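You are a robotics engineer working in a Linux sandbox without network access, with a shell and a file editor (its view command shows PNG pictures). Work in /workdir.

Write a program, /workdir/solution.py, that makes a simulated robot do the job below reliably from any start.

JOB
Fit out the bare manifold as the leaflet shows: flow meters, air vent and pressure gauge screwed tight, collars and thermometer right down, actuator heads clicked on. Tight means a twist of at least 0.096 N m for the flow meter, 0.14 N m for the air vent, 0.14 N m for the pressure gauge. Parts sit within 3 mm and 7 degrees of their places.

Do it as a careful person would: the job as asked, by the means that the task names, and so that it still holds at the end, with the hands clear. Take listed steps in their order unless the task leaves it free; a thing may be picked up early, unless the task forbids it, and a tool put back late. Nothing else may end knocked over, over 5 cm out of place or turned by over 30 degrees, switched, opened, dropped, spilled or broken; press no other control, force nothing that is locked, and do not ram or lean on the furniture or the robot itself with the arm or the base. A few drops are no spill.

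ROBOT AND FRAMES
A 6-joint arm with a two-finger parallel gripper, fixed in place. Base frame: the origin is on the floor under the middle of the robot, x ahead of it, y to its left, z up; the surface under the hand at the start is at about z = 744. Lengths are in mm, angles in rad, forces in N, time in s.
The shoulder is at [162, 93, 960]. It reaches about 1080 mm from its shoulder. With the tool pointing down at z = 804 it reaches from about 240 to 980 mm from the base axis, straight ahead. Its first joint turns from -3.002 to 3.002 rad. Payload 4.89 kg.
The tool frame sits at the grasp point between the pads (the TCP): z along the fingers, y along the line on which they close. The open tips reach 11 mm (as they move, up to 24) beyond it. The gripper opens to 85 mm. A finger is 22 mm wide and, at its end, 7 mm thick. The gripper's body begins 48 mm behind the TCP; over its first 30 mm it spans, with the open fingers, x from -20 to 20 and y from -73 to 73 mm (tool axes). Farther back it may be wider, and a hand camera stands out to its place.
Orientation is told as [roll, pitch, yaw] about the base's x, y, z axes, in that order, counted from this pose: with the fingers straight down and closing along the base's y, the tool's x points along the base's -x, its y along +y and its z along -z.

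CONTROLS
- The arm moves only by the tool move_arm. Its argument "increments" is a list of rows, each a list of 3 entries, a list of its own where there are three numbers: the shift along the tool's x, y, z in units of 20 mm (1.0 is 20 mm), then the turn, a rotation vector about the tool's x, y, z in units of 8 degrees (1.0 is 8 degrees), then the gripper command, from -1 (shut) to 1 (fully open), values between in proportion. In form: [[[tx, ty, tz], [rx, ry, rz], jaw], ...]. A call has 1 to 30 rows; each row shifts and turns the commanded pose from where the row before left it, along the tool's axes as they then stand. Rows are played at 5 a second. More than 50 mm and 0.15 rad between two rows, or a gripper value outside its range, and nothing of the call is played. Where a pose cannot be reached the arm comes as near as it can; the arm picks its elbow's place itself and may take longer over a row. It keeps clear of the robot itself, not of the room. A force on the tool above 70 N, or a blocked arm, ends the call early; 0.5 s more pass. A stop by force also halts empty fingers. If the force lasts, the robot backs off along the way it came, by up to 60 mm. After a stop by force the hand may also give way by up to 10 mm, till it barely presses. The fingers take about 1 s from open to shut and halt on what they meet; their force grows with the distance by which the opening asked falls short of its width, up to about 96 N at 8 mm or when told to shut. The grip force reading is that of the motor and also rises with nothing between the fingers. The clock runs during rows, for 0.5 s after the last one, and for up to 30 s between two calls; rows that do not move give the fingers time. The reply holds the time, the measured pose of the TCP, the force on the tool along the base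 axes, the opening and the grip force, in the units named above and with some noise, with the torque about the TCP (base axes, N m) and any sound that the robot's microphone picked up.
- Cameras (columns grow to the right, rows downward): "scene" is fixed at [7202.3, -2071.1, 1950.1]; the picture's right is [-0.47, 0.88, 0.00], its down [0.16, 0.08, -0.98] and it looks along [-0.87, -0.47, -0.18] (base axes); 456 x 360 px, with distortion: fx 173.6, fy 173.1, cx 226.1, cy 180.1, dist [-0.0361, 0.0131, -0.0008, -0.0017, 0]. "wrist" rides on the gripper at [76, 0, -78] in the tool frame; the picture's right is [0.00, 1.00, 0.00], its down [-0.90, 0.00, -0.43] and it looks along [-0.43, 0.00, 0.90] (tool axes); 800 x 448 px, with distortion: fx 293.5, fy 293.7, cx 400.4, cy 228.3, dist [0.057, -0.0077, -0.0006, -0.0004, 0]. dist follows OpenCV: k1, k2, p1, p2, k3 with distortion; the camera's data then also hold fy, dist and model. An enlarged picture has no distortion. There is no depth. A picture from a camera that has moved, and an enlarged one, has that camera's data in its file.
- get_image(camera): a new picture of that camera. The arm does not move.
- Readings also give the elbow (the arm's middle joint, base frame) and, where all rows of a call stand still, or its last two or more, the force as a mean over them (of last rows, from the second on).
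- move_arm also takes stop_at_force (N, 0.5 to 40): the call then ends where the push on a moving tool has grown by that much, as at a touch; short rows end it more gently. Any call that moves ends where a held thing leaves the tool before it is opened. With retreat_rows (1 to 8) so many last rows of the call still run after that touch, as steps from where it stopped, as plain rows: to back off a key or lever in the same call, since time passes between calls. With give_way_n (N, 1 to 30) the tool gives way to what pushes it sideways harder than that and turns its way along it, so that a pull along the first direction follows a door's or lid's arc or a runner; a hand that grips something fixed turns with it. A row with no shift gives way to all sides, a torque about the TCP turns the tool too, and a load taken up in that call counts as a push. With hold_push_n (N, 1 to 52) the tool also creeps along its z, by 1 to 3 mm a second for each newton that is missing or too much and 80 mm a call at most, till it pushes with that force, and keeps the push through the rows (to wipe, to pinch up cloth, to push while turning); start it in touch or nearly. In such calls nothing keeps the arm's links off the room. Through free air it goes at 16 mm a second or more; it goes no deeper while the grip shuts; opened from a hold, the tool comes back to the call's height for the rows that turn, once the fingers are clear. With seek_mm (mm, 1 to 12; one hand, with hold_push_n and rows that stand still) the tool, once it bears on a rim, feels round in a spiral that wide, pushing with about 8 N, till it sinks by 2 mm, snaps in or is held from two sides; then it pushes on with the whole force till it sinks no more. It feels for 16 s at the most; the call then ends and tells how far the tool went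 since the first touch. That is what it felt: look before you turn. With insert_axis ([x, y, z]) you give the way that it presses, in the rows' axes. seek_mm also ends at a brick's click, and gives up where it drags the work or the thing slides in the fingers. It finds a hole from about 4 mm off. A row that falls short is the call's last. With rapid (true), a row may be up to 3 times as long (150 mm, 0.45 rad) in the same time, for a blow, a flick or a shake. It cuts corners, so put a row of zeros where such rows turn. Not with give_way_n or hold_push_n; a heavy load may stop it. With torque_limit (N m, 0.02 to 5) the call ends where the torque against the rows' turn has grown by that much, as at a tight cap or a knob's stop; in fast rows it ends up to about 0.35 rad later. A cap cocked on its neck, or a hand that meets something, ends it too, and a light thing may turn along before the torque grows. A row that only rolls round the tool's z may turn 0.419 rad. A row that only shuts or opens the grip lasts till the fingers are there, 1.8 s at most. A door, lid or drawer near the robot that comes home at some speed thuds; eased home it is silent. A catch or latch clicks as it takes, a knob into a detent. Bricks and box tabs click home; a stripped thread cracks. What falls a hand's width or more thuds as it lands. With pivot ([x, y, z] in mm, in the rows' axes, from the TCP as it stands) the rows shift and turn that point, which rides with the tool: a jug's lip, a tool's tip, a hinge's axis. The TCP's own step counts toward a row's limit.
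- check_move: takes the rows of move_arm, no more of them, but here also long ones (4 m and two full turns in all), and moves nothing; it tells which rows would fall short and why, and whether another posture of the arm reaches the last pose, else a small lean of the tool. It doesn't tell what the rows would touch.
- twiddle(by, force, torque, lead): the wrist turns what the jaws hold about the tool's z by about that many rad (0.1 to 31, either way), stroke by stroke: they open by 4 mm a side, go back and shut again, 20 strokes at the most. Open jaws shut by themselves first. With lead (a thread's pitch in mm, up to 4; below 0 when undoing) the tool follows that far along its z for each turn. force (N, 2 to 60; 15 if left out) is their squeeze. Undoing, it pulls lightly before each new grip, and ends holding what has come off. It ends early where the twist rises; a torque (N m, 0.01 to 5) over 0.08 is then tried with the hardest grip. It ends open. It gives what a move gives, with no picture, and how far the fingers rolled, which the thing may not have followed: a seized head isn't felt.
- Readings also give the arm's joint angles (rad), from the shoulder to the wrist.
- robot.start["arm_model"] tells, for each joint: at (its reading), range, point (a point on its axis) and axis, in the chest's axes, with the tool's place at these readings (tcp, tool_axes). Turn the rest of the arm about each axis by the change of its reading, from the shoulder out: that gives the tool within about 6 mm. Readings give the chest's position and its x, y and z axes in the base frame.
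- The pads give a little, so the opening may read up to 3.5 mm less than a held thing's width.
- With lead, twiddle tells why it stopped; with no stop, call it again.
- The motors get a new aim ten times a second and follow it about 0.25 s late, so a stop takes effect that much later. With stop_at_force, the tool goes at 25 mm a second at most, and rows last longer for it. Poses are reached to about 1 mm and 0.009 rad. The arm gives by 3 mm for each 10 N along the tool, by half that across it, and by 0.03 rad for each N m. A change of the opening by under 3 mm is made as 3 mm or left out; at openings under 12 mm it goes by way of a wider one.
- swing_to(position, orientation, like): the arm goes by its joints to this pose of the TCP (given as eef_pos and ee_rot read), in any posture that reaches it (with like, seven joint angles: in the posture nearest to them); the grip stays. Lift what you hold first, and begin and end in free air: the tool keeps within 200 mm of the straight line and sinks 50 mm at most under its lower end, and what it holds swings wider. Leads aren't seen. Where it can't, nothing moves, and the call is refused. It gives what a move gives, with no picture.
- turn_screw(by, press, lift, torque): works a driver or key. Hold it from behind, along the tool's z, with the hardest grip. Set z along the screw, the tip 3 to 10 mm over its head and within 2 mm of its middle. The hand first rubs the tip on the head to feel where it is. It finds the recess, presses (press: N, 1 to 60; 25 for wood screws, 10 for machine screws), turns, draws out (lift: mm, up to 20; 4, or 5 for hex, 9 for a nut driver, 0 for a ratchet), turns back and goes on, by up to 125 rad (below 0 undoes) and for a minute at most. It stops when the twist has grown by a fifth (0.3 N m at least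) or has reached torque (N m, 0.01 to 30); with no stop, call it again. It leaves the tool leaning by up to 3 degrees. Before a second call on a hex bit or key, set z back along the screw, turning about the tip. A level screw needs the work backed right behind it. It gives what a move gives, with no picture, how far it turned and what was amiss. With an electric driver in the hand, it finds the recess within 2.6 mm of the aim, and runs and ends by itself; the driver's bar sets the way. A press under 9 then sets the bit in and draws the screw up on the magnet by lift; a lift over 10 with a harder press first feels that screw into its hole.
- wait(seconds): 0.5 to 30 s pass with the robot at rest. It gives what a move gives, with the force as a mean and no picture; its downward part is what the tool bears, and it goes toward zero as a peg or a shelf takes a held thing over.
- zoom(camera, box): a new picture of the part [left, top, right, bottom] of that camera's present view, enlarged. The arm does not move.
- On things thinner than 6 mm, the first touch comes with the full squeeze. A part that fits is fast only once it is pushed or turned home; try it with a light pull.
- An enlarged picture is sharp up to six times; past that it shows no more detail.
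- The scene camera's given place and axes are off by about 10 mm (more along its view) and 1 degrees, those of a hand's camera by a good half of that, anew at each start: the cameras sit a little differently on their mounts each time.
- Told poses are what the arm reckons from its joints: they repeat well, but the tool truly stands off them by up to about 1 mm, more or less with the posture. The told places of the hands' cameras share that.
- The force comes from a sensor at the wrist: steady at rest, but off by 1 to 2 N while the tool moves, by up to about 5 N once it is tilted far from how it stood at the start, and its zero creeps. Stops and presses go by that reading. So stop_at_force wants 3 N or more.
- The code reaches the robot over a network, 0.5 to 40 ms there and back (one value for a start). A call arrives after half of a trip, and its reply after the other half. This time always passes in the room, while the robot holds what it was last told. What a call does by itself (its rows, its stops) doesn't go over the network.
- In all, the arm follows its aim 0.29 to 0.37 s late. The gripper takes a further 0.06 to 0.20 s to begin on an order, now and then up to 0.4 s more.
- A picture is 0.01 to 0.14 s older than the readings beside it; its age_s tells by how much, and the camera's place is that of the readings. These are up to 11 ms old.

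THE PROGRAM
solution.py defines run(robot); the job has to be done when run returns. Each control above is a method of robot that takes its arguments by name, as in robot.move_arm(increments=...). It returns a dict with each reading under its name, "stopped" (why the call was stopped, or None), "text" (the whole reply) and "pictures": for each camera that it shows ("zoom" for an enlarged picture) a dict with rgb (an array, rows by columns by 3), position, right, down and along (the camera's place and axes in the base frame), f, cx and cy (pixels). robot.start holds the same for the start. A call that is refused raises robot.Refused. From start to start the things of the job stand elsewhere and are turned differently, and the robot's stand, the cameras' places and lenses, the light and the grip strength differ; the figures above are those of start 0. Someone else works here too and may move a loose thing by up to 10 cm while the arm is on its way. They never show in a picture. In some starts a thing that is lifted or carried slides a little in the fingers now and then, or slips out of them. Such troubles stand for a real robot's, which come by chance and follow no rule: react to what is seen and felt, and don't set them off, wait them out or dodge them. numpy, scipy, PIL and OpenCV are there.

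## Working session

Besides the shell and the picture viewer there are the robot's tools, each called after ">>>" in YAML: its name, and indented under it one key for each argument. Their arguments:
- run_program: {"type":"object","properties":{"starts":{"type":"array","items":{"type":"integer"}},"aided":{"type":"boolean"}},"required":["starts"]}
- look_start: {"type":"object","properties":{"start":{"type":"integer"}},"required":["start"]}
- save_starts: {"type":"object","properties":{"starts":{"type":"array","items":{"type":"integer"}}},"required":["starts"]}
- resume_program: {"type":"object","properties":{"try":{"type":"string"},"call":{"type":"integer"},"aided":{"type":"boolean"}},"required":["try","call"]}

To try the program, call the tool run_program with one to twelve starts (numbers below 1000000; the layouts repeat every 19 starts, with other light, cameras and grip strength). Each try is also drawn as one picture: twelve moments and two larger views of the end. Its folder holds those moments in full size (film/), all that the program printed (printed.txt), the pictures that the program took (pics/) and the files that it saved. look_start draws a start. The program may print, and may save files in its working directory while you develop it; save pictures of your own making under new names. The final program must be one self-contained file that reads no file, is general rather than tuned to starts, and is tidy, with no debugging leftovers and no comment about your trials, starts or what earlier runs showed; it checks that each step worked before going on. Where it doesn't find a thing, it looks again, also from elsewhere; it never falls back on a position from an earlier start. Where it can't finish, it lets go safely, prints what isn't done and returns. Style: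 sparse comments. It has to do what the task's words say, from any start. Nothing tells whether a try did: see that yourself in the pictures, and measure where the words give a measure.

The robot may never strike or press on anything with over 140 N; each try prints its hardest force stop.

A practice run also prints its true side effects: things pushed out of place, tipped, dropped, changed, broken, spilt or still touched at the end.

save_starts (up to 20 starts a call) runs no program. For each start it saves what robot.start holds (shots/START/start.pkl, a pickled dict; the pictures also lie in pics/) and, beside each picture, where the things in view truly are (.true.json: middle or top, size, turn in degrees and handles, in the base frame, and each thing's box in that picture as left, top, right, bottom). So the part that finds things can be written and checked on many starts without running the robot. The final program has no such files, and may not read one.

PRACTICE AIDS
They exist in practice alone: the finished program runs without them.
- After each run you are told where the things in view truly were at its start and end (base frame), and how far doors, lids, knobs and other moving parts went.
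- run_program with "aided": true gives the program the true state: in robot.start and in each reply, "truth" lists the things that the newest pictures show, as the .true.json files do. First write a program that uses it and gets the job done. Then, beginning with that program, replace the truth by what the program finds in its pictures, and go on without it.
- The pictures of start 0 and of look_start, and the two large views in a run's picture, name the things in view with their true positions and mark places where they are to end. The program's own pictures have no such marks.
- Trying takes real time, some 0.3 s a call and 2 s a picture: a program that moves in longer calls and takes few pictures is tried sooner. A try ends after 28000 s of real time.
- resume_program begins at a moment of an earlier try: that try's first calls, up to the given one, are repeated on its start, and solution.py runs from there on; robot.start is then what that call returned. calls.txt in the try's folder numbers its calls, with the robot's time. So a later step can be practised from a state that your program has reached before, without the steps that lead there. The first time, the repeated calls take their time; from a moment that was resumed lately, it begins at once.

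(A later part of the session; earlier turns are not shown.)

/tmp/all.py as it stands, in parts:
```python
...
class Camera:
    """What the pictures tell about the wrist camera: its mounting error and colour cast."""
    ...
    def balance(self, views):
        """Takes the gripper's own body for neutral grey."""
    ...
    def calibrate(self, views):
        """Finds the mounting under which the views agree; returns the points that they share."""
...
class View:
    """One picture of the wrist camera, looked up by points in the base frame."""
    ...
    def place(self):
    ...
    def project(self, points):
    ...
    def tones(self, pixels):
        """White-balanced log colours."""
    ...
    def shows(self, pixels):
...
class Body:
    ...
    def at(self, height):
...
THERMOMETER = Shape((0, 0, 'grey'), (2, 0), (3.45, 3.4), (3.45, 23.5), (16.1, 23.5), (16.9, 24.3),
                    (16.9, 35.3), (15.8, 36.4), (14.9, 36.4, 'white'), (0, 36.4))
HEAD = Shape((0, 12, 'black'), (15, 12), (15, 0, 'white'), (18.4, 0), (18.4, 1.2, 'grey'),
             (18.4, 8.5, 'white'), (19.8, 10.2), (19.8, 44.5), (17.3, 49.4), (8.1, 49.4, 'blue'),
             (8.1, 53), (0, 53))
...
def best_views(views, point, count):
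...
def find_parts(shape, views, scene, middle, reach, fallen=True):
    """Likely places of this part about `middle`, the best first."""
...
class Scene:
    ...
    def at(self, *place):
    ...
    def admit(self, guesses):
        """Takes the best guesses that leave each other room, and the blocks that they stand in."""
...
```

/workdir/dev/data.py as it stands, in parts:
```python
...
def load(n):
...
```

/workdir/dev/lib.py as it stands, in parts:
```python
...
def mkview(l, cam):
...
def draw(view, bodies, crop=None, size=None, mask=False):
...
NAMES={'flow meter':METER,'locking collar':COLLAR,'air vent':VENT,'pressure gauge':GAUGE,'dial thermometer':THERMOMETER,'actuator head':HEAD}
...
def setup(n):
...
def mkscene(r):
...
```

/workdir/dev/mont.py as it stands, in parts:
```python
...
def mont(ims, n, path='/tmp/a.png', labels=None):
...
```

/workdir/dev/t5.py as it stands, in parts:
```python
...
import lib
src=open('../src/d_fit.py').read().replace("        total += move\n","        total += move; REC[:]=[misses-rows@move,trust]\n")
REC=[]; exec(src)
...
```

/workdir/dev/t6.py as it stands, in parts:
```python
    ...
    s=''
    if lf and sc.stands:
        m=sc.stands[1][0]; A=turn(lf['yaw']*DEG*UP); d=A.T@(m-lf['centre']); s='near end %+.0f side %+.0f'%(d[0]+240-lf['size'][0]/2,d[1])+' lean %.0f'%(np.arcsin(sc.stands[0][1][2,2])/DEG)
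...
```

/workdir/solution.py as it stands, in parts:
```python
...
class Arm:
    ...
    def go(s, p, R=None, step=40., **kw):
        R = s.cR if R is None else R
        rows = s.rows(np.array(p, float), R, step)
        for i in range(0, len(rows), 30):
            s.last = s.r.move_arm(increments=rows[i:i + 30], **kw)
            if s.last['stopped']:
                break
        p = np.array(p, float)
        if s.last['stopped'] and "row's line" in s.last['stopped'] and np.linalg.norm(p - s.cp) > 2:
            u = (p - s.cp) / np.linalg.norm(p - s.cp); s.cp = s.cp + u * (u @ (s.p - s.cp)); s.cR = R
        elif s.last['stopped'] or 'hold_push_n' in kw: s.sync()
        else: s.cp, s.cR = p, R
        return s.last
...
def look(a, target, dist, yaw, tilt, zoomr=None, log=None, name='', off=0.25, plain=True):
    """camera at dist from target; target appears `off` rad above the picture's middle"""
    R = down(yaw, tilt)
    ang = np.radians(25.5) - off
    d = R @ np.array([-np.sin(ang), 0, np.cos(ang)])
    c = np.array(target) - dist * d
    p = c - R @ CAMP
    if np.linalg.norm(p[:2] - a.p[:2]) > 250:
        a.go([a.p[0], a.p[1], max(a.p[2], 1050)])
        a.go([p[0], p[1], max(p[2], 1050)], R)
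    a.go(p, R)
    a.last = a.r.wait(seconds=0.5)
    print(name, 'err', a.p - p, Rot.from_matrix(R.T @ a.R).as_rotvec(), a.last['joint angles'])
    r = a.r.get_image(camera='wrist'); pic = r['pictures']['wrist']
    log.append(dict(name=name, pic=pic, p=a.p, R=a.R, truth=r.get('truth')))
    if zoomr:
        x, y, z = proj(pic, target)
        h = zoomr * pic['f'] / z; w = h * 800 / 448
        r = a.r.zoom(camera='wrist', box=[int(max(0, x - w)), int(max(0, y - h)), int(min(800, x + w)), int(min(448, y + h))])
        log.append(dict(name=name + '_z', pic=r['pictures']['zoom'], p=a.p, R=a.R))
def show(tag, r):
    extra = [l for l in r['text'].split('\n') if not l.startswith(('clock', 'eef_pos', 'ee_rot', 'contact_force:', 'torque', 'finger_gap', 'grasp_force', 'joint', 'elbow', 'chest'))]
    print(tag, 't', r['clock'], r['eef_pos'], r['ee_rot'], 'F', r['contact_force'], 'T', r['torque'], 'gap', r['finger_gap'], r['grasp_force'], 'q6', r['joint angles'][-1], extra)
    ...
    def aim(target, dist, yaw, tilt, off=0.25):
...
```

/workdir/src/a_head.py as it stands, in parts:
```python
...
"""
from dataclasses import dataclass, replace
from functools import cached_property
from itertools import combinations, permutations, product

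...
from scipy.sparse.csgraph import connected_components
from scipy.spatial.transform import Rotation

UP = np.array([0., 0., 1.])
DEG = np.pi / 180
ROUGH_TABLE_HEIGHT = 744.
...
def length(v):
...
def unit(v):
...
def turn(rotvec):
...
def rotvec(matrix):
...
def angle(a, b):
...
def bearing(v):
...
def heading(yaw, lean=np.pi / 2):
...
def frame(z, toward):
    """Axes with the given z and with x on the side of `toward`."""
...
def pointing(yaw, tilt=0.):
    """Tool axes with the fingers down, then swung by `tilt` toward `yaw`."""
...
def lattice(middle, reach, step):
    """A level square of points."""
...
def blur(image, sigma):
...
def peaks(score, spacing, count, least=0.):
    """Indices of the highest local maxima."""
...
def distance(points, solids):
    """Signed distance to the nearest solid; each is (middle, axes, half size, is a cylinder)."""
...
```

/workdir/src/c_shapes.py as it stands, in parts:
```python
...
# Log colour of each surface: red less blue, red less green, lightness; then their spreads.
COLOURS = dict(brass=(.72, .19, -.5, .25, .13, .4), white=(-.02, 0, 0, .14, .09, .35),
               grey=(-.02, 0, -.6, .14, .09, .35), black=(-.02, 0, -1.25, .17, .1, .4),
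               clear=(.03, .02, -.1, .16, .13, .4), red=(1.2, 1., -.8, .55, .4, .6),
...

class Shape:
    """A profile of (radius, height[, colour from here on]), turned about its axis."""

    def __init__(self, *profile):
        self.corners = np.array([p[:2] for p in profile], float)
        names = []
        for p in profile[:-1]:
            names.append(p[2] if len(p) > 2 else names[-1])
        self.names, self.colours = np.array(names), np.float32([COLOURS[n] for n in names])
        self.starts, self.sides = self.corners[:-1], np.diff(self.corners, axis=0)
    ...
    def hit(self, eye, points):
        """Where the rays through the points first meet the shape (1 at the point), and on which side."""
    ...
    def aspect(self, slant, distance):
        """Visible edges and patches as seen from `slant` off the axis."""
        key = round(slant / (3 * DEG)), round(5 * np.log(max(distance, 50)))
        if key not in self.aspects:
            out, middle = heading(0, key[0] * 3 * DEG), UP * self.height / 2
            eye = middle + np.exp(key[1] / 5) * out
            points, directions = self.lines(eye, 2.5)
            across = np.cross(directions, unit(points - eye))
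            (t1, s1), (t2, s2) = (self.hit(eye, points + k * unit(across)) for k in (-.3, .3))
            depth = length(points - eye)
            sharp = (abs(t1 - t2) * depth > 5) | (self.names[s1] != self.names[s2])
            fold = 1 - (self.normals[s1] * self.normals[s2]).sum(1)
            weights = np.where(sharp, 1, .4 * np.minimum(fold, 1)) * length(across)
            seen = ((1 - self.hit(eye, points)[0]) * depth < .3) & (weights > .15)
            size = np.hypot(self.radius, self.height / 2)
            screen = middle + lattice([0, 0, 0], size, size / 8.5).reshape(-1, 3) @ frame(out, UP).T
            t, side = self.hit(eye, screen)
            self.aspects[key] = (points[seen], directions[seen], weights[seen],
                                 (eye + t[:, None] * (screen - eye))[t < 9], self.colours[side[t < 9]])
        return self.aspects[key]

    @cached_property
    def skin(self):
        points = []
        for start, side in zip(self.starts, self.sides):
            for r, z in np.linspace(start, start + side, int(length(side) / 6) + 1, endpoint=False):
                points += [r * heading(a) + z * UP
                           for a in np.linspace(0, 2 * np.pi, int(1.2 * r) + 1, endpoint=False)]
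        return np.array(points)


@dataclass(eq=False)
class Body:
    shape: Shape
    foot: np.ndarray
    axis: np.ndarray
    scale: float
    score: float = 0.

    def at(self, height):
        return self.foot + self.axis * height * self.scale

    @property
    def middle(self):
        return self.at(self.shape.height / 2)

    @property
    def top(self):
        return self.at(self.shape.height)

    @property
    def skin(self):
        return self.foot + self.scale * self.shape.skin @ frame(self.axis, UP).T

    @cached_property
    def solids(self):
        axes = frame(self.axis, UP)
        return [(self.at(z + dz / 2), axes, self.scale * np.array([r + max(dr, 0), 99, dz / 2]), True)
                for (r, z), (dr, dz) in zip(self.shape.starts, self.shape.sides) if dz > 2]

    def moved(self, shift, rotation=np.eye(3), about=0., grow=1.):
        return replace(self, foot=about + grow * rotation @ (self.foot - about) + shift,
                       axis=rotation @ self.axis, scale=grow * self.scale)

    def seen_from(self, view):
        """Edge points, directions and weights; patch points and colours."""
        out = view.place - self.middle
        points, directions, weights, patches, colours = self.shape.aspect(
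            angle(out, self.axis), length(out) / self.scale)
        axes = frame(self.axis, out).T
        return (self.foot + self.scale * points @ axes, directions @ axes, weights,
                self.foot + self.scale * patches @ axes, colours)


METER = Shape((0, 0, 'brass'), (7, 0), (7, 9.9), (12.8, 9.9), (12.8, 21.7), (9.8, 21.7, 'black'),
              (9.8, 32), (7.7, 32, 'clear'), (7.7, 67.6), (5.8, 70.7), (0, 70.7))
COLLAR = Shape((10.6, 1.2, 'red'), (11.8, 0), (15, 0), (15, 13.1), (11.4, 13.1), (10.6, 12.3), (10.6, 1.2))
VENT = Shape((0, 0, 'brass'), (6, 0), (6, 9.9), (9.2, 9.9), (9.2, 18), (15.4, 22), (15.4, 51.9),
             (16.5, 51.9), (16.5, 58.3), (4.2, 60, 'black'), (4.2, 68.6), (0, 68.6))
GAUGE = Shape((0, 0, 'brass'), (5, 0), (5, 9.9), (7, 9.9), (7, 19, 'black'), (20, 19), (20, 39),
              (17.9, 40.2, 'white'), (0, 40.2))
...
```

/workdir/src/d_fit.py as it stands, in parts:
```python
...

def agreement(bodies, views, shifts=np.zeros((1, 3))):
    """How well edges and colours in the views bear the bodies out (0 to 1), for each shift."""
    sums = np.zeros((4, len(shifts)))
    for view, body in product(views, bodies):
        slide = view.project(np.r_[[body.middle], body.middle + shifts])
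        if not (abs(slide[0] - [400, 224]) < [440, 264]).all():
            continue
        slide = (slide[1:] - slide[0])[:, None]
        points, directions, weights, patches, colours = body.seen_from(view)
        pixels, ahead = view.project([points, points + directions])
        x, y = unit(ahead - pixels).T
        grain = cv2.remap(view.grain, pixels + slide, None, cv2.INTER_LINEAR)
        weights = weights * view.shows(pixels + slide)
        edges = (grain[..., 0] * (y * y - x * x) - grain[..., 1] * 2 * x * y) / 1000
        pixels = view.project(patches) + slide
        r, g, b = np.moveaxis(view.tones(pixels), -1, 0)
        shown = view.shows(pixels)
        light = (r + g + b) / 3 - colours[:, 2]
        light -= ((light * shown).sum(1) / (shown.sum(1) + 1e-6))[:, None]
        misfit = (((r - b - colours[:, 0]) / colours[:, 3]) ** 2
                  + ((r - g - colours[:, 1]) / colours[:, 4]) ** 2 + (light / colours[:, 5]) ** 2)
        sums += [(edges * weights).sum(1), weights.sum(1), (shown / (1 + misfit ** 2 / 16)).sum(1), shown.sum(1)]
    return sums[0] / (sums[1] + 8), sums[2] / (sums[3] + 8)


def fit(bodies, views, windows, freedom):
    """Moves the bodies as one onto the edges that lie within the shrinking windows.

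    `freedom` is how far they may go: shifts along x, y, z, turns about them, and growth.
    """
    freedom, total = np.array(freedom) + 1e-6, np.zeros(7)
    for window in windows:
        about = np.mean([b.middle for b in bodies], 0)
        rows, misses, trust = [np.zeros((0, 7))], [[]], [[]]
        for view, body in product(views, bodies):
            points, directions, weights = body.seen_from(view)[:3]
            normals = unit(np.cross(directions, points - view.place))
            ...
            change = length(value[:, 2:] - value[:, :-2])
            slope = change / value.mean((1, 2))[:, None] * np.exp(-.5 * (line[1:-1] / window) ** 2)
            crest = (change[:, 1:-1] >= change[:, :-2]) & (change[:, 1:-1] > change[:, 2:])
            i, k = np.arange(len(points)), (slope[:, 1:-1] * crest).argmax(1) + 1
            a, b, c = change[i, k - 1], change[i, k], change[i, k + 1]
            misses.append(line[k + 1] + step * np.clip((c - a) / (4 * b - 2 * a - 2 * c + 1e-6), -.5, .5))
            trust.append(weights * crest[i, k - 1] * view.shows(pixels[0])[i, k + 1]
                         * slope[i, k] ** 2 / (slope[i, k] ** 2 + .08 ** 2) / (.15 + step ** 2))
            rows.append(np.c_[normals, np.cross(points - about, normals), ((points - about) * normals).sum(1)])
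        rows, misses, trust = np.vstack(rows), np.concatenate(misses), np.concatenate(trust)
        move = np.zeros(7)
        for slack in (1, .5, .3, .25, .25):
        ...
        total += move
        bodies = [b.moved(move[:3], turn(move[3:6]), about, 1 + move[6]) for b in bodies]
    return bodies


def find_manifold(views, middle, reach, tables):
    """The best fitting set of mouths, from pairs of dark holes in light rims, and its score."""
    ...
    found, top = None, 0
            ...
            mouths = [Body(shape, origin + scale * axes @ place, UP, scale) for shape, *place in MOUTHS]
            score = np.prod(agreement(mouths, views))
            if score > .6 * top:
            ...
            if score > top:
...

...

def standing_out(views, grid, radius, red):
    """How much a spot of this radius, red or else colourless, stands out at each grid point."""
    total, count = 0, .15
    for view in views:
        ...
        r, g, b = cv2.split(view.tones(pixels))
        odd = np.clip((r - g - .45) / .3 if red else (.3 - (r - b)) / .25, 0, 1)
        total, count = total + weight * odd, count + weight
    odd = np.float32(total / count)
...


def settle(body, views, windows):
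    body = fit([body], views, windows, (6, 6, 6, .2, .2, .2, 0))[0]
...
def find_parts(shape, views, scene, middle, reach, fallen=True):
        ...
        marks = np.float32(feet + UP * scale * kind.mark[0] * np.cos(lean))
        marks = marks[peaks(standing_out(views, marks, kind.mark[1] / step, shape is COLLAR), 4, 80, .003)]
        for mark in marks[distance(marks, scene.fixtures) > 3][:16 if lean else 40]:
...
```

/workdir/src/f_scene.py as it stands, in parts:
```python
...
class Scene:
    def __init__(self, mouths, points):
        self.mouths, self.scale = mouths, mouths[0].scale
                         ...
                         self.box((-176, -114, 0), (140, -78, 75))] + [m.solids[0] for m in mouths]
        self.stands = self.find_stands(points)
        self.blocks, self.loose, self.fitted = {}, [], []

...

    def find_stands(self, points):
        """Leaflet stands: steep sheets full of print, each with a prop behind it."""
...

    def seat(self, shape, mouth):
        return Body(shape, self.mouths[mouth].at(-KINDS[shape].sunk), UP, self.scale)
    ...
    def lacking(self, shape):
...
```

```bash
cd /workdir/src && python - <<'EOF'
s=open('f_scene.py').read()
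a=s.index("    def find_stands"); b=s.index("    def seat")
s=s[:a]+'''    def find_stand(self, points):
        """The leaflet: a sheet full of print that leans back by about 30 degrees on a prop."""
        height = points[:, 2] - self.table
        points = points[(height > 8) & (height < 320) & (length(points - self.origin) < 550)
                        & (distance(points, self.fixtures) > 15)]
        if len(points) < 20:
            return []
        trios = points[np.random.default_rng(0).integers(len(points), size=(3, 3000))]
        normals = unit(np.cross(trios[1] - trios[0], trios[2] - trios[0]))
        within = abs(normals @ points.T - (normals * trios[0]).sum(1)[:, None]) < 3
        within &= (abs(abs(normals[:, 2]) - .5) < .08)[:, None]
        best = within.sum(1).argmax()
        axes = frame(normals[best] * np.sign(normals[best, 2]), UP)
        away = axes[:, 1] * np.sign(trios[0, best] @ axes[:, 1])
        sheet = np.array(sorted(points[within[best]], key=away.dot)).reshape(-1, 3)
        sheet = max(np.split(sheet, 1 + np.flatnonzero(np.diff(sheet @ away) > 50)), key=len)
        if len(sheet) < 15:
            return []
        base = sheet[0] + 200 * away - axes[:, 0] * (sheet[0, 2] - self.table) / axes[2, 0]
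        level = frame(UP, axes[:, 0])
        return [(base + 160 * axes[:, 0], axes, (165, 240, 4), False),
                (base + 175 * level[:, 0], level, (30, 240, 280), False)]

'''+s[b:]
s=s.replace("self.stands = self.find_stands","self.stand = self.find_stand").replace("self.stands","self.stand")
open('f_scene.py','w').write(s)

s=open('c_shapes.py').read()
a=s.index("            size = np.hypot(self.radius"); b=s.index("        return self.aspects[key]")
s=s[:a]+'''            beside = (points + 3.5 * unit(across) * np.sign(t2 - t1)[:, None])[seen & sharp][::2]
            size = np.hypot(self.radius, self.height / 2)
            screen = middle + lattice([0, 0, 0], size, size / 9.5).reshape(-1, 3) @ frame(out, UP).T
            t, side = self.hit(eye, screen)
            patches, side = (eye + t[:, None] * (screen - eye))[t < 9], side[t < 9]
            rarity = (self.names[side] == self.names[side, None]).mean(0) ** -.5
            self.aspects[key] = Aspect(points[seen], directions[seen], weights[seen], patches,
                                       self.colours[side], rarity, beside[self.hit(eye, beside)[0] == 9])
'''+s[b:]
s=s.replace('''class Shape:
''','''# What a shape shows from one side: weighted edges, weighted coloured patches, points just beside it.
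Aspect = namedtuple('Aspect', 'points directions weights patches colours rarity beside')


class Shape:
''').replace('''        """Visible edges and patches as seen from `slant` off the axis."""
''','')
a=s.index('        """Edge points, directions'); b=s.index("METER = Shape")
s=s[:a]+'''        out = view.place - self.middle
        aspect = self.shape.aspect(angle(out, self.axis), length(out) / self.scale)
        axes = frame(self.axis, out).T
        points, patches, beside = (self.foot + self.scale * p @ axes
                                   for p in (aspect.points, aspect.patches, aspect.beside))
        return aspect._replace(points=points, patches=patches, beside=beside, directions=aspect.directions @ axes)


'''+s[b:]
s=s.replace("white=(-.02, 0, 0, .14, .09, .35)","white=(0, 0, 0, .15, .09, .42)").replace("grey=(-.02, 0, -.6, .14, .09, .35), black=(-.02, 0, -1.25, .17, .1, .4)","grey=(0, 0, -.6, .15, .09, .38), black=(0, 0, -1.3, .18, .1, .42)")
open('c_shapes.py','w').write(s)

s=open('a_head.py').read()
s=s.replace("from dataclasses","from collections import namedtuple\nfrom dataclasses")
open('a_head.py','w').write(s)

s=open('d_fit.py').read()
a=s.index("def agreement"); b=s.index("def fit(")
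s=s[:a]+'''def agreement(bodies, views, shifts=np.zeros((1, 3))):
    """How well edges, colours and a wood-coloured background bear the bodies out, for each shift."""
    sums, counts = np.zeros((2, 3, len(shifts)))
    for view, body in product(views, bodies):
        slide = view.project(np.r_[[body.middle], body.middle + shifts])
        slide = (slide[1:] - slide[0])[:, None]
        aspect = body.seen_from(view)
        on_edge, on_patch, beside = (view.project(p) + slide for p in (aspect.points, aspect.patches, aspect.beside))
        weights = aspect.weights * view.shows(on_edge), aspect.rarity * view.shows(on_patch), view.shows(beside)

        x, y = unit(view.project(aspect.points + aspect.directions) + slide[0] - on_edge[0]).T
        grain = cv2.remap(view.grain, on_edge, None, cv2.INTER_LINEAR)
        edges = (grain[..., 0] * (y * y - x * x) - grain[..., 1] * 2 * x * y) / 1000

        r, g, b = cv2.split(view.tones(on_patch))
        misfit = np.dstack([r - b, r - g, (r + g + b) / 3]) - aspect.colours[:, :3]
        misfit[..., 2] -= np.average(misfit[..., 2], 1, weights[1] + 1e-9)[:, None]
        colours = 1 / (1 + (length(misfit / aspect.colours[:, 3:]) / 2) ** 4)

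        r, g, b = cv2.split(view.tones(beside))
        background = np.clip((r - b) / .22, .3, 1)

        sums += [(w * value).sum(1) for w, value in zip(weights, (edges, colours, background))]
        counts += [w.sum(1) for w in weights]
    return sums / (counts + 5)


'''+s[b:]
s=s.replace("score = np.prod(agreement(mouths, views))","score = np.prod(agreement(mouths, views)[:2])")
s=s.replace('''def standing_out(views, grid, radius, red):
    """How much a spot of this radius, red or else colourless, stands out at each grid point."""
''','''def standing_out(views, grid, radius, shape):
    """How much a spot of this radius, in the colour of the part's mark, stands out at each grid point."""
''')
s=s.replace('''        odd = np.clip((r - g - .45) / .3 if red else (.3 - (r - b)) / .25, 0, 1)
''','''        warm = .6 if shape in (VENT, METER) else .3
        odd = np.clip((r - g - .45) / .3 if shape is COLLAR else 1.2 * (1 - (r - b) / warm), 0, 1)
''').replace("kind.mark[1] / step, shape is COLLAR)","kind.mark[1] / step, shape)")
open('d_fit.py','w').write(s)
EOF
cd ../dev && sed -i 's/sc\.stands/sc.stand/g' t6.py
export OMP_NUM_THREADS=1; python t6.py 0 > /tmp/o0 & python t6.py 1 > /tmp/o1; wait; cat /tmp/o0 /tmp/o1
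```

```text
4 M 0.54/0.07 C 0.61/0.00 V 0.43/0.09 G 0.74/0.07 T 0.51/0.27 H 0.50/0.16 17 2 near end +43 side +79 lean 29
19 M 0.48/0.09 C 0.75/0.00 V 0.49/0.09 G 0.71/0.05 T 0.45/0.20 H 0.45/0.17 17 2 near end +36 side +74 lean 30
21 M 0.47/0.09 C 0.76/0.00 V 0.47/0.09 G 0.72/0.19 T 0.69/0.36 H 0.52/0.19 17 2 near end +26 side +75 lean 30
23 M 0.50/0.07 C 0.63/0.03 V 0.41/0.06 G 0.71/0.06 T 0.67/0.30 H 0.52/0.17 15 2 near end +27 side +81 lean 30
25 M 0.53/0.08 C 0.61/0.17 V 0.42/0.07 G 0.72/0.06 T 0.68/0.20 H 0.45/0.15 16 2 near end +44 side +77 lean 29
27 M 0.52/0.08 C 0.74/0.00 V 0.39/0.11 G 0.69/0.08 T 0.71/0.20 H 0.48/0.19 16 2 near end +30 side +71 lean 31
29 M 0.54/0.09 C 0.70/0.00 V 0.38/0.08 G 0.71/0.06 T 0.82/0.21 H 0.51/0.15 17 2 near end +29 side +71 lean 32
31 M 0.46/0.11 C 0.73/0.52 V 0.49/0.08 G 0.64/0.11 T 0.68/0.19 H -0.31/0.18 16 2 near end +29 side +70 lean 30
33 M 0.49/0.10 C 0.81/0.14 V 0.47/0.08 G 0.69/0.07 T 0.62/0.29 H 0.44/0.14 17 2 near end +34 side +75 lean 30
36 M 0.46/0.09 C 0.64/0.12 V 0.43/0.08 G 0.64/0.12 T 0.43/0.22 H 0.37/0.19 16 2 near end +25 side +71 lean 31
14 M 0.53/0.09 C 0.80/0.36 V 0.38/0.10 G 0.68/0.10 T 0.49/0.23 H 0.43/0.14 18 2 near end +33 side +77 lean 28
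20 M 0.50/0.07 C 0.82/0.00 V 0.52/0.07 G 0.72/0.11 T 0.80/0.27 H 0.49/0.15 16 2 near end +27 side +80 lean 30
22 M 0.50/0.07 C 0.78/0.21 V 0.44/0.07 G 0.69/0.07 T 0.70/0.35 H 0.50/0.16 17 2 near end +44 side +74 lean 30
24 M 0.49/0.08 C 0.69/0.14 V 0.42/0.06 G 0.66/0.06 T 0.82/0.20 H 0.39/0.17 16 2 near end +32 side +73 lean 30
26 M 0.35/0.10 C 0.78/0.17 V 0.33/0.10 G 0.64/0.05 T 0.76/0.22 H -0.46/0.15 17 2 near end +55 side +81 lean 30
28 M 0.44/0.09 C 0.39/0.03 V 0.40/0.17 G 0.68/0.19 T 0.82/0.21 H 0.45/0.15 16 2 near end +19 side +81 lean 31
30 M 0.49/0.12 C 0.76/0.18 V 0.40/0.10 G 0.63/0.08 T 0.80/0.22 H 0.48/0.16 17 2 near end +4 side +72 lean 30
32 M 0.47/0.11 C 0.64/0.14 V 0.44/0.10 G 0.62/0.10 T 0.63/0.22 H 0.43/0.11 18 2 near end +24 side +75 lean 30
34 M 0.50/0.08 C 0.58/-0.00 V 0.32/0.06 G 0.67/0.05 T 0.83/0.22 H -0.42/0.15 17 2 near end +23 side +73 lean 30
37 M 0.37/0.08 C 0.62/0.00 V 0.31/0.09 G 0.64/0.05 T 0.69/0.20 H 0.29/0.11 16 2 near end +27 side +80 lean 30
```

```bash
cd /workdir/dev && cat > t8.py <<'EOF'
from lib import *
GT=pickle.load(open('gt.pkl','rb')); ims=[];lab=[]
for n,sh in ((26,HEAD),(31,HEAD),(34,HEAD),(31,COLLAR),(14,COLLAR),(21,THERMOMETER)):
    L,cam,r=setup(n); V=[mkview(l,cam) for l in L if l['name'].startswith('survey')]
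    sc=mkscene(r); c=find_parts(sh,V,sc,sc.at(-300 if sh is COLLAR else 300,-50,0),330)
    G=[Body(NAMES[g[0]],g[1],g[2],sc.scale) for g in GT[n]]
    if sh is HEAD:
        sc.admit(c); b=[b for b in sc.loose if not any(length(b.middle-g.middle)<4 and angle(b.axis,g.axis)<.25 for g in G)][0]
    else:
        if sh is THERMOMETER: c=sorted(c+find_parts(sh,V,sc,sc.at(-300,-50,0),330),key=lambda b:-b.score)
        b=[b for b in c if all(length(b.middle-g.middle)>35 for g in G)][0]
    g=min(G,key=lambda g:length(g.middle-b.middle)); print(n,b.middle,b.axis,g.middle,g.axis,len(best_views(V,b.middle,5)))
    W=best_views(V,b.middle,5)
    for v in (W*3)[:3]: ims.append(draw(v,[b],(b.middle,55),250)); lab.append(n)
mont(ims,6,labels=lab)
EOF
python t8.py
```

```text
26 [ 503.41 -730.21  756.66] [-0.15  0.99 -0.02] [ 502.83 -725.99  756.44] [ 0.13 -0.99  0.06] 4
31 [  35.03 -528.82  768.  ] [-0.92 -0.39 -0.  ] [  40.81 -526.52  769.37] [0.94 0.33 0.01] 2
34 [ 646.21 -666.17  751.33] [-0.89 -0.43  0.14] [ 646.32 -661.38  754.11] [-0.81 -0.59 -0.03] 3Traceback (most recent call last):
  File "/workdir/dev/t8.py", line 11, in <module>
    b=[b for b in c if all(length(b.middle-g.middle)>35 for g in G)][0]
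      ~~~~~~~~~~~~~~~~~~~~~~~~~~~~~~~~~~~~~~~~~~~~~~~~~~~~~~~~~~~~~~^^^
IndexError: list index out of range
```

View /tmp/a.png

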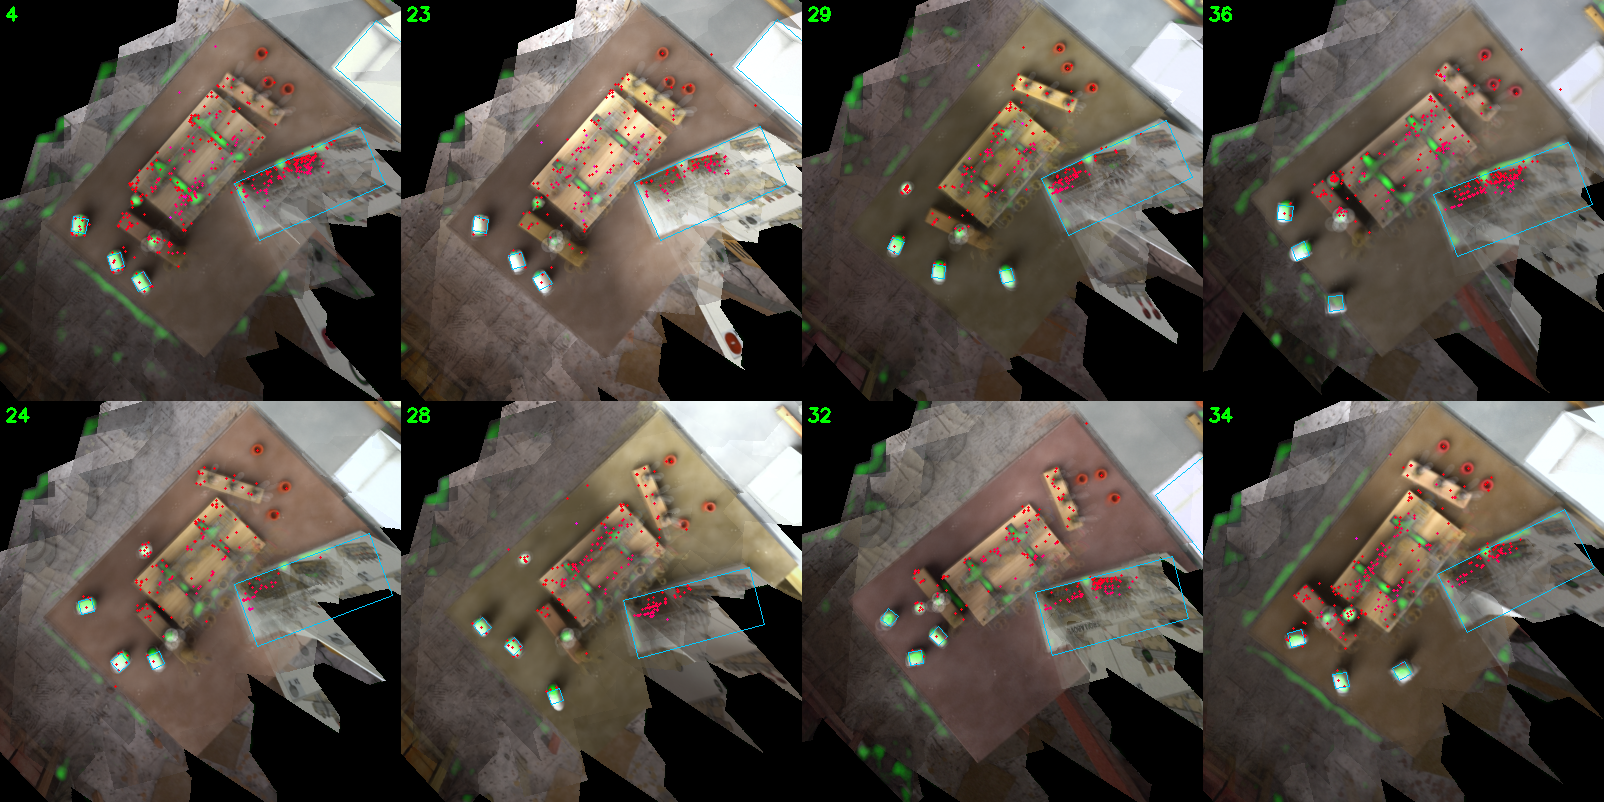

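```bash
cd /workdir/dev && sed -i '1a import os\nif os.path.exists("/tmp/a.png"): os.remove("/tmp/a.png")' lib.py && python -c "
import pickle
for i in (0,1,2,7,12,25):
    s=pickle.load(open(f'../shots/{i}/start.pkl','rb')); print(s['chest position'],s['arm_model']['point'][0],s['joint angles'])
"; grep -h -o "stopped[^]]*" ../runs/00[678]*/printed.txt | sed 's/[0-9.]\+/N/g' | sort | uniq -c | cut -c1-300; grep -h -i "heard" ../runs/00[678]*/printed.txt | head -2 | cut -c1-400
```

```text
[-0.1, 0.2, 959.9] [60.0, 0.0, 0.0] [-0.834, 0.002, 0.0, 1.691, 1.693, 1.569, -0.836]
[-0.0, -0.0, 960.2] [60.0, 0.0, 0.0] [-1.391, -0.009, 0.0, 1.812, 1.805, 1.571, -1.391]
[0.1, -0.2, 959.9] [60.0, 0.0, 0.0] [-1.597, 0.082, 0.0, 1.525, 1.611, 1.573, -1.595]
[-0.0, -0.0, 960.0] [60.0, 0.0, 0.0] [-0.642, 0.058, 0.0, 1.695, 1.754, 1.571, -0.642]
[-0.1, -0.0, 960.0] [60.0, 0.0, 0.0] [-0.721, -0.105, 0.0, 1.763, 1.656, 1.573, -0.721]
[0.1, 0.1, 960.0] [60.0, 0.0, 0.0] [-1.127, -0.304, 0.0, 1.936, 1.634, 1.571, -1.129]
      1 stopped in row N: it sank and bears again, or is held from two sides; the commanded pose is now the measured one'
      9 stopped in row N: the force on the tool changed by as much as was asked; the commanded pose now lies on the row's line, as far along as the tool got"
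      4 stopped in row N: the torque grew by the amount asked; the commanded pose is now the measured one'
      1 stopped stopped in row N: the force on the tool changed by as much as was asked; the commanded pose now lies on the row's line, as far along as the tool got
      1 stopped': None, 'text': 'clock: N\neef_pos: [N, -N, N
      1 stopped: the twist at the wrist rose to the torque asked for'
  push t 132.8 [464.6, -338.8, 854.4] [-0.002, 0.0, -0.787] F [-9.3, 7.9, 33.4] T [0.22, 0.09, 0.0] gap 39.3 82.2 q6 -0.166 ['heard: snap']
  push t 171.8 [435.9, -384.8, 853.9] [-0.01, 0.803, -0.794] F [-9.5, -4.7, 28.8] T [0.74, 0.33, -0.39] gap 39.3 85.9 q6 -0.131 ['heard: snap']
```

```bash
cd /workdir/src && cat > e_hand.py <<'EOF'
# ---------------------------------------------------------------- the robot

SHOULDER = np.array([60., 0., 960.])
UPPER_ARM, FOREARM, SIDE_STEP, WRIST_LINK, HAND_LENGTH = 425., 392., 134., 100., 242.
GIVE = np.array([.15, .15, .3])  # mm per N along the tool's axes
OPEN = 85.


class Setback(Exception):
    """A step did not work out."""


@dataclass(eq=False)
class Pose:
    place: np.ndarray
    axes: np.ndarray

    def shifted(self, shift):
        return Pose(self.place + shift, self.axes)

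    def backed(self, by):
        return self.shifted(-by * self.axes[:, 2])

    def turned(self, by, about):
        return Pose(about + turn(by) @ (self.place - about), turn(by) @ self.axes)

    def carries(self, held):
        """A body given in tool axes, in the base frame."""
        return held.moved(self.place, self.axes)

    def bringing(self, held, target):
        """The pose nearest to this one at which the held body coincides with the target."""
        now = self.axes @ held.axis
        axes = turn(unit(np.cross(now, target.axis + 1e-7)) * angle(now, target.axis)) @ self.axes
        return Pose(target.foot - axes @ held.foot, axes)

    @property
    def tilt(self):
        return angle(self.axes[:, 2], -UP)

    @cached_property
    def wrist(self):
        """The wrist's middle, the arm's sideways direction, and the fifth joint's axis."""
        middle = self.place - HAND_LENGTH * self.axes[:, 2]
        out = (middle - SHOULDER)[:2]
        side = heading(bearing(out) + np.arccos(min(1, SIDE_STEP / length(out))))
        return middle, side, unit(np.cross(self.axes[:, 2], side))

    @property
    def roll(self):
        """The last joint's angle."""
        return np.arctan2(self.wrist[2] @ self.axes[:, 1], -self.wrist[2] @ self.axes[:, 0])

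    @property
    def in_reach(self):
        middle, side, link = self.wrist
        return (215 < length(middle - WRIST_LINK * link - SIDE_STEP * side - SHOULDER) < UPPER_ARM + FOREARM - 6
                and abs(self.roll) < 2.95 and abs(side @ self.axes[:, 2]) < .9)

    def toward(self, other, share):
        """A pose on the way to the other; the last joint goes the way that its limits allow."""
        z, goal = self.axes[:, 2], other.axes[:, 2]
        pose = Pose(self.place + share * (other.place - self.place),
                    turn(unit(np.cross(z, goal)) * angle(z, goal) * share) @ self.axes)
        return pose.turned(pose.axes[:, 2] * (self.roll + share * (other.roll - self.roll) - pose.roll), pose.place)

    def way_to(self, other, stride, swing=.13):
        count = int(max(length(other.place - self.place) / stride,
                        length(rotvec(self.axes.T @ other.axes)) / swing)) + 1
        while True:
            way = [self.toward(other, (k + 1) / count) for k in range(count)]
            if count > 99 or all(length(rotvec(a.axes.T @ b.axes)) <= swing for a, b in zip([self] + way, way)):
                return way
            count += 1 + count // 8


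def tip_reach(gap):
    """How far the fingertips stand beyond the TCP at this opening."""
    return np.sqrt(57.15 ** 2 - (gap / 2 - 6) ** 2) - 33


def finger_boxes(gap):
    """Opposite corners, in tool axes, of boxes that hold the fingers and their links."""
    y, tip = gap / 2, tip_reach(gap)
    finger = np.array([[(-11, y, tip - 14), (11, y + 9, tip)],
                       [(-11, y, tip - 38), (11, y + 16, tip - 14)],
                       [(-14, y + 1, tip - 52), (14, y + 31, tip - 38)],
                       [(-20, min(y, 12), -90), (20, max(y + 31, 64), tip - 52)]])
    return np.r_[finger, finger * [1, -1, 1]]


def box_points(a, b, spacing):
    lines = [np.linspace(p, q, int(abs(q - p) / spacing) + 2) for p, q in zip(a, b)]
    points = np.array(list(product(*lines)))
    return points[((points == a) | (points == b)).any(1)]


@lru_cache(maxsize=None)
def hand_points(gap):
    """Points on the hand in tool axes, and the room that each wants."""
    y, tip = gap / 2, tip_reach(gap)
    pads = [(x * (8 if back == 0 else 11), side * (y + out * (7 + back / 4.2)), tip - back)
            for x, side, out, back in product((-1, -.5, 0, .5, 1), (-1, 1), (0, 1), (0, 3, 9, 16, 23, 30, 38))]
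    boxes = [*finger_boxes(gap)[[2, 3, 6, 7]], [(-20, -12, -60), (20, 12, -48)],
             [(64, -24, -125), (104, 24, -70)], [(-67, -26, -128), (64, 26, -69)]]
    body = [box_points(a, b, 15) for a, b in boxes]
    body.append([43 * heading(a * DEG) - back * UP for a in range(0, 360, 24) for back in range(72, 210, 19)])
    points = np.vstack([pads] + body)
    return points, np.where(np.arange(len(points)) < len(pads), 1.3, 5.)


def arm_points(pose):
    """Balls that cover the wrist and the forearm."""
    middle, side, link = pose.wrist
    knee = middle - WRIST_LINK * link
    end = knee - SIDE_STEP * side
    span = length(end - SHOULDER)
    ahead = (end - SHOULDER) / span
    along = (UPPER_ARM ** 2 - FOREARM ** 2 + span ** 2) / (2 * span)
    elbow = SHOULDER + along * ahead + np.sqrt(max(UPPER_ARM ** 2 - along ** 2, 0)) * np.cross(ahead, side)
    points = np.vstack([np.linspace(middle - 18 * pose.axes[:, 2], knee - 18 * link, 4),
                        np.linspace(knee, end, 4), np.linspace(end, elbow, 9)])
    return points, np.full(len(points), 58.)


class Arm:
    """Moves the tool. Rows build on the commanded pose, so that pose is tracked as `aim`."""

    def __init__(self, robot):
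        self.robot, self.reading = robot, robot.start
        self.opening, self.force_zero, self.clicked = OPEN, np.zeros(3), False
        self.anchor()

    @property
    def pose(self):
        axes = Rotation.from_euler('xyz', self.reading['ee_rot']).as_matrix() @ pointing(0)
        return Pose(np.array(self.reading['eef_pos'], float), axes)

    @property
    def gap(self):
        return self.reading['finger_gap']

    @property
    def force(self):
        return self.reading['contact_force'] - self.force_zero

    def anchor(self):
        self.aim, self.checks = self.pose, 0

    def tare(self):
        self.force_zero = np.array(self.reading['contact_force'], float)

    def rest(self):
        self.reading = self.robot.wait(seconds=.5)

    def play(self, poses, **options):
        """One row for each pose; returns why the arm stopped early, if it did."""
        for k in range(0, len(poses), 30):
            rows = []
            for pose in poses[k:k + 30]:
                rows.append([((pose.place - self.aim.place) @ self.aim.axes / 20).tolist(),
                             (rotvec(self.aim.axes.T @ pose.axes) / (8 * DEG)).round(9).tolist(),
                             2 * self.opening / OPEN - 1])
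                self.aim = pose
            self.reading = self.robot.move_arm(increments=rows, **options)
            self.clicked |= bool(re.search('heard:.*(snap|click)', self.reading['text']))
            if self.reading['stopped'] or 'hold_push_n' in options:
                self.anchor()
                return self.reading['stopped']
        return None

    def move(self, *stops, stride=40.):
        """Through free air; raises unless the last stop is reached."""
        for _ in range(2):
            way = [self.aim]
            for stop in stops:
                way += way[-1].way_to(stop, stride) + [stop]
            stopped = self.play(way[1:])
            if stopped:
                raise Setback(stopped)
            off, twist = self.pose.place - self.aim.place, rotvec(self.pose.axes @ self.aim.axes.T)
            if length(off) < 1.6 and length(twist) < .02:
                self.checks = min(self.checks + 1, 6)
                self.aim = self.aim.shifted(off / self.checks).turned(twist / self.checks, self.aim.place)
                return
            self.anchor()
            if length(off) > 20:
                break
            stops = stops[-1:]
        raise Setback('the arm fell short of its pose')

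    def feel(self, goal, force, stride=4.):
        """Slowly to the goal; tells whether something was touched on the way."""
        return bool(self.play(self.aim.way_to(goal, stride) + [goal], stop_at_force=force))

    def bear_down(self, force):
        """One step toward pressing straight down with this force and with none to the sides."""
        step = self.aim.axes @ (GIVE * ((self.force - force * UP) @ self.aim.axes))
        goal = self.aim.shifted(step)
        self.play(self.aim.way_to(goal, 2.5) + [goal])

    def grip(self, opening):
        self.opening = float(np.clip(opening, 0, OPEN))
        self.play([self.aim])

    def can_follow(self, *stops):
        """Asks the robot, which knows its own body, whether it gets through these poses."""
        way = [self.aim]
        for stop in stops:
            way += way[-1].way_to(stop, 250, .7)
        rows = [[((b.place - a.place) @ a.axes / 20).tolist(), (rotvec(a.axes.T @ b.axes) / (8 * DEG)).tolist(),
                 2 * self.opening / OPEN - 1] for a, b in zip(way, way[1:])]
        return len(rows) <= 30 and not self.robot.check_move(increments=rows).get('would fall short')


EOF
cat > g_plan.py <<'EOF'
# ---------------------------------------------------------------- planning

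@lru_cache(maxsize=None)
def holds(shape, scale):
    """Ways to hold a part, as (cost, slant of its axis from the tool's, the part in tool axes)."""
    kind = KINDS[shape]
    low, high, radius = scale * np.array(kind.grip)
    tip = tip_reach(2 * radius)
    found = [(.3 * k, 0, Body(shape, UP * (tip + scale * height), -UP, scale)) for k, height in enumerate(kind.tips)]
    for slant, side in product((20, 30, 40, 45, 50, 60, 75, 90, 110, 130, 135), (-1, 1)):
        axis = heading(0, (180 - side * slant) * DEG)
        for across, depth in ((0, 15), (0, 10), (0, 6.5), (3.5, 7), (6, 5), (6.5, 4)):
            middle = np.array([across * np.sign(axis[0] * axis[2]), 0, tip - depth])
            line = middle + np.arange(low - high, high - low)[:, None] / 2 * axis
            contact = ((abs(line[:, 0]) < 9) & (line[:, 2] < tip - 2)).sum() / 2
            found.append(((slant / 45) ** 2 + 4 / contact + across / 20, side * slant,
                          Body(shape, middle - axis * (low + high) / 2, axis, scale)))
    return found


def spins(held, target, count=24):
    """Tool poses in reach, all round the target's axis, at which the held part is on the target."""
    base = frame(target.axis, UP if abs(target.axis[2]) < .999 else target.foot)
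    for spin in np.linspace(0, 2 * np.pi, count, endpoint=False):
        axes = base @ turn(spin * UP) @ frame(held.axis, UP if held.axis[2] > -.999 else heading(0)).T
        if axes[2, 2] < -np.cos(62 * DEG):
            pose = Pose(target.foot - axes @ held.foot, axes)
            if pose.in_reach:
                yield pose


def strain(pose):
    return .8 * (pose.tilt / (45 * DEG)) ** 2 + .04 * pose.roll ** 2 + 3 * pose.axes[2, 1] ** 2


def width(body):
    return 2 * KINDS[body.shape].grip[2] * body.scale


def cheapest(options, room):
    """Yields (cost, ...) options in order, with little room counted as a cost and none as a bar."""
    ready = []
    for option in sorted(options, key=lambda o: o[0]) + [(np.inf,)]:
        ready.sort(key=lambda r: -r[0])
        while ready and ready[-1][0] <= option[0]:
            yield ready.pop()[1]
        spare = room(*option[1:]) if len(option) > 1 else -1
        if spare > 0:
            ready.append((option[0] + .08 * max(8 - spare, 0), option[1:]))


class Planner:
    HOVER = 55.

    def __init__(self, arm, scene):
        self.arm, self.scene = arm, scene

    def room(self, poses, gap, held=None, skip=None):
        """The least spare room between the robot, with what it holds, and the things on the table."""
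        solids, least = self.scene.solids(skip), np.inf
        middles, sizes = np.array([s[0] for s in solids]), np.array([length(s[2]) for s in solids])
        hand, wanted = hand_points(round(gap))
        if held:
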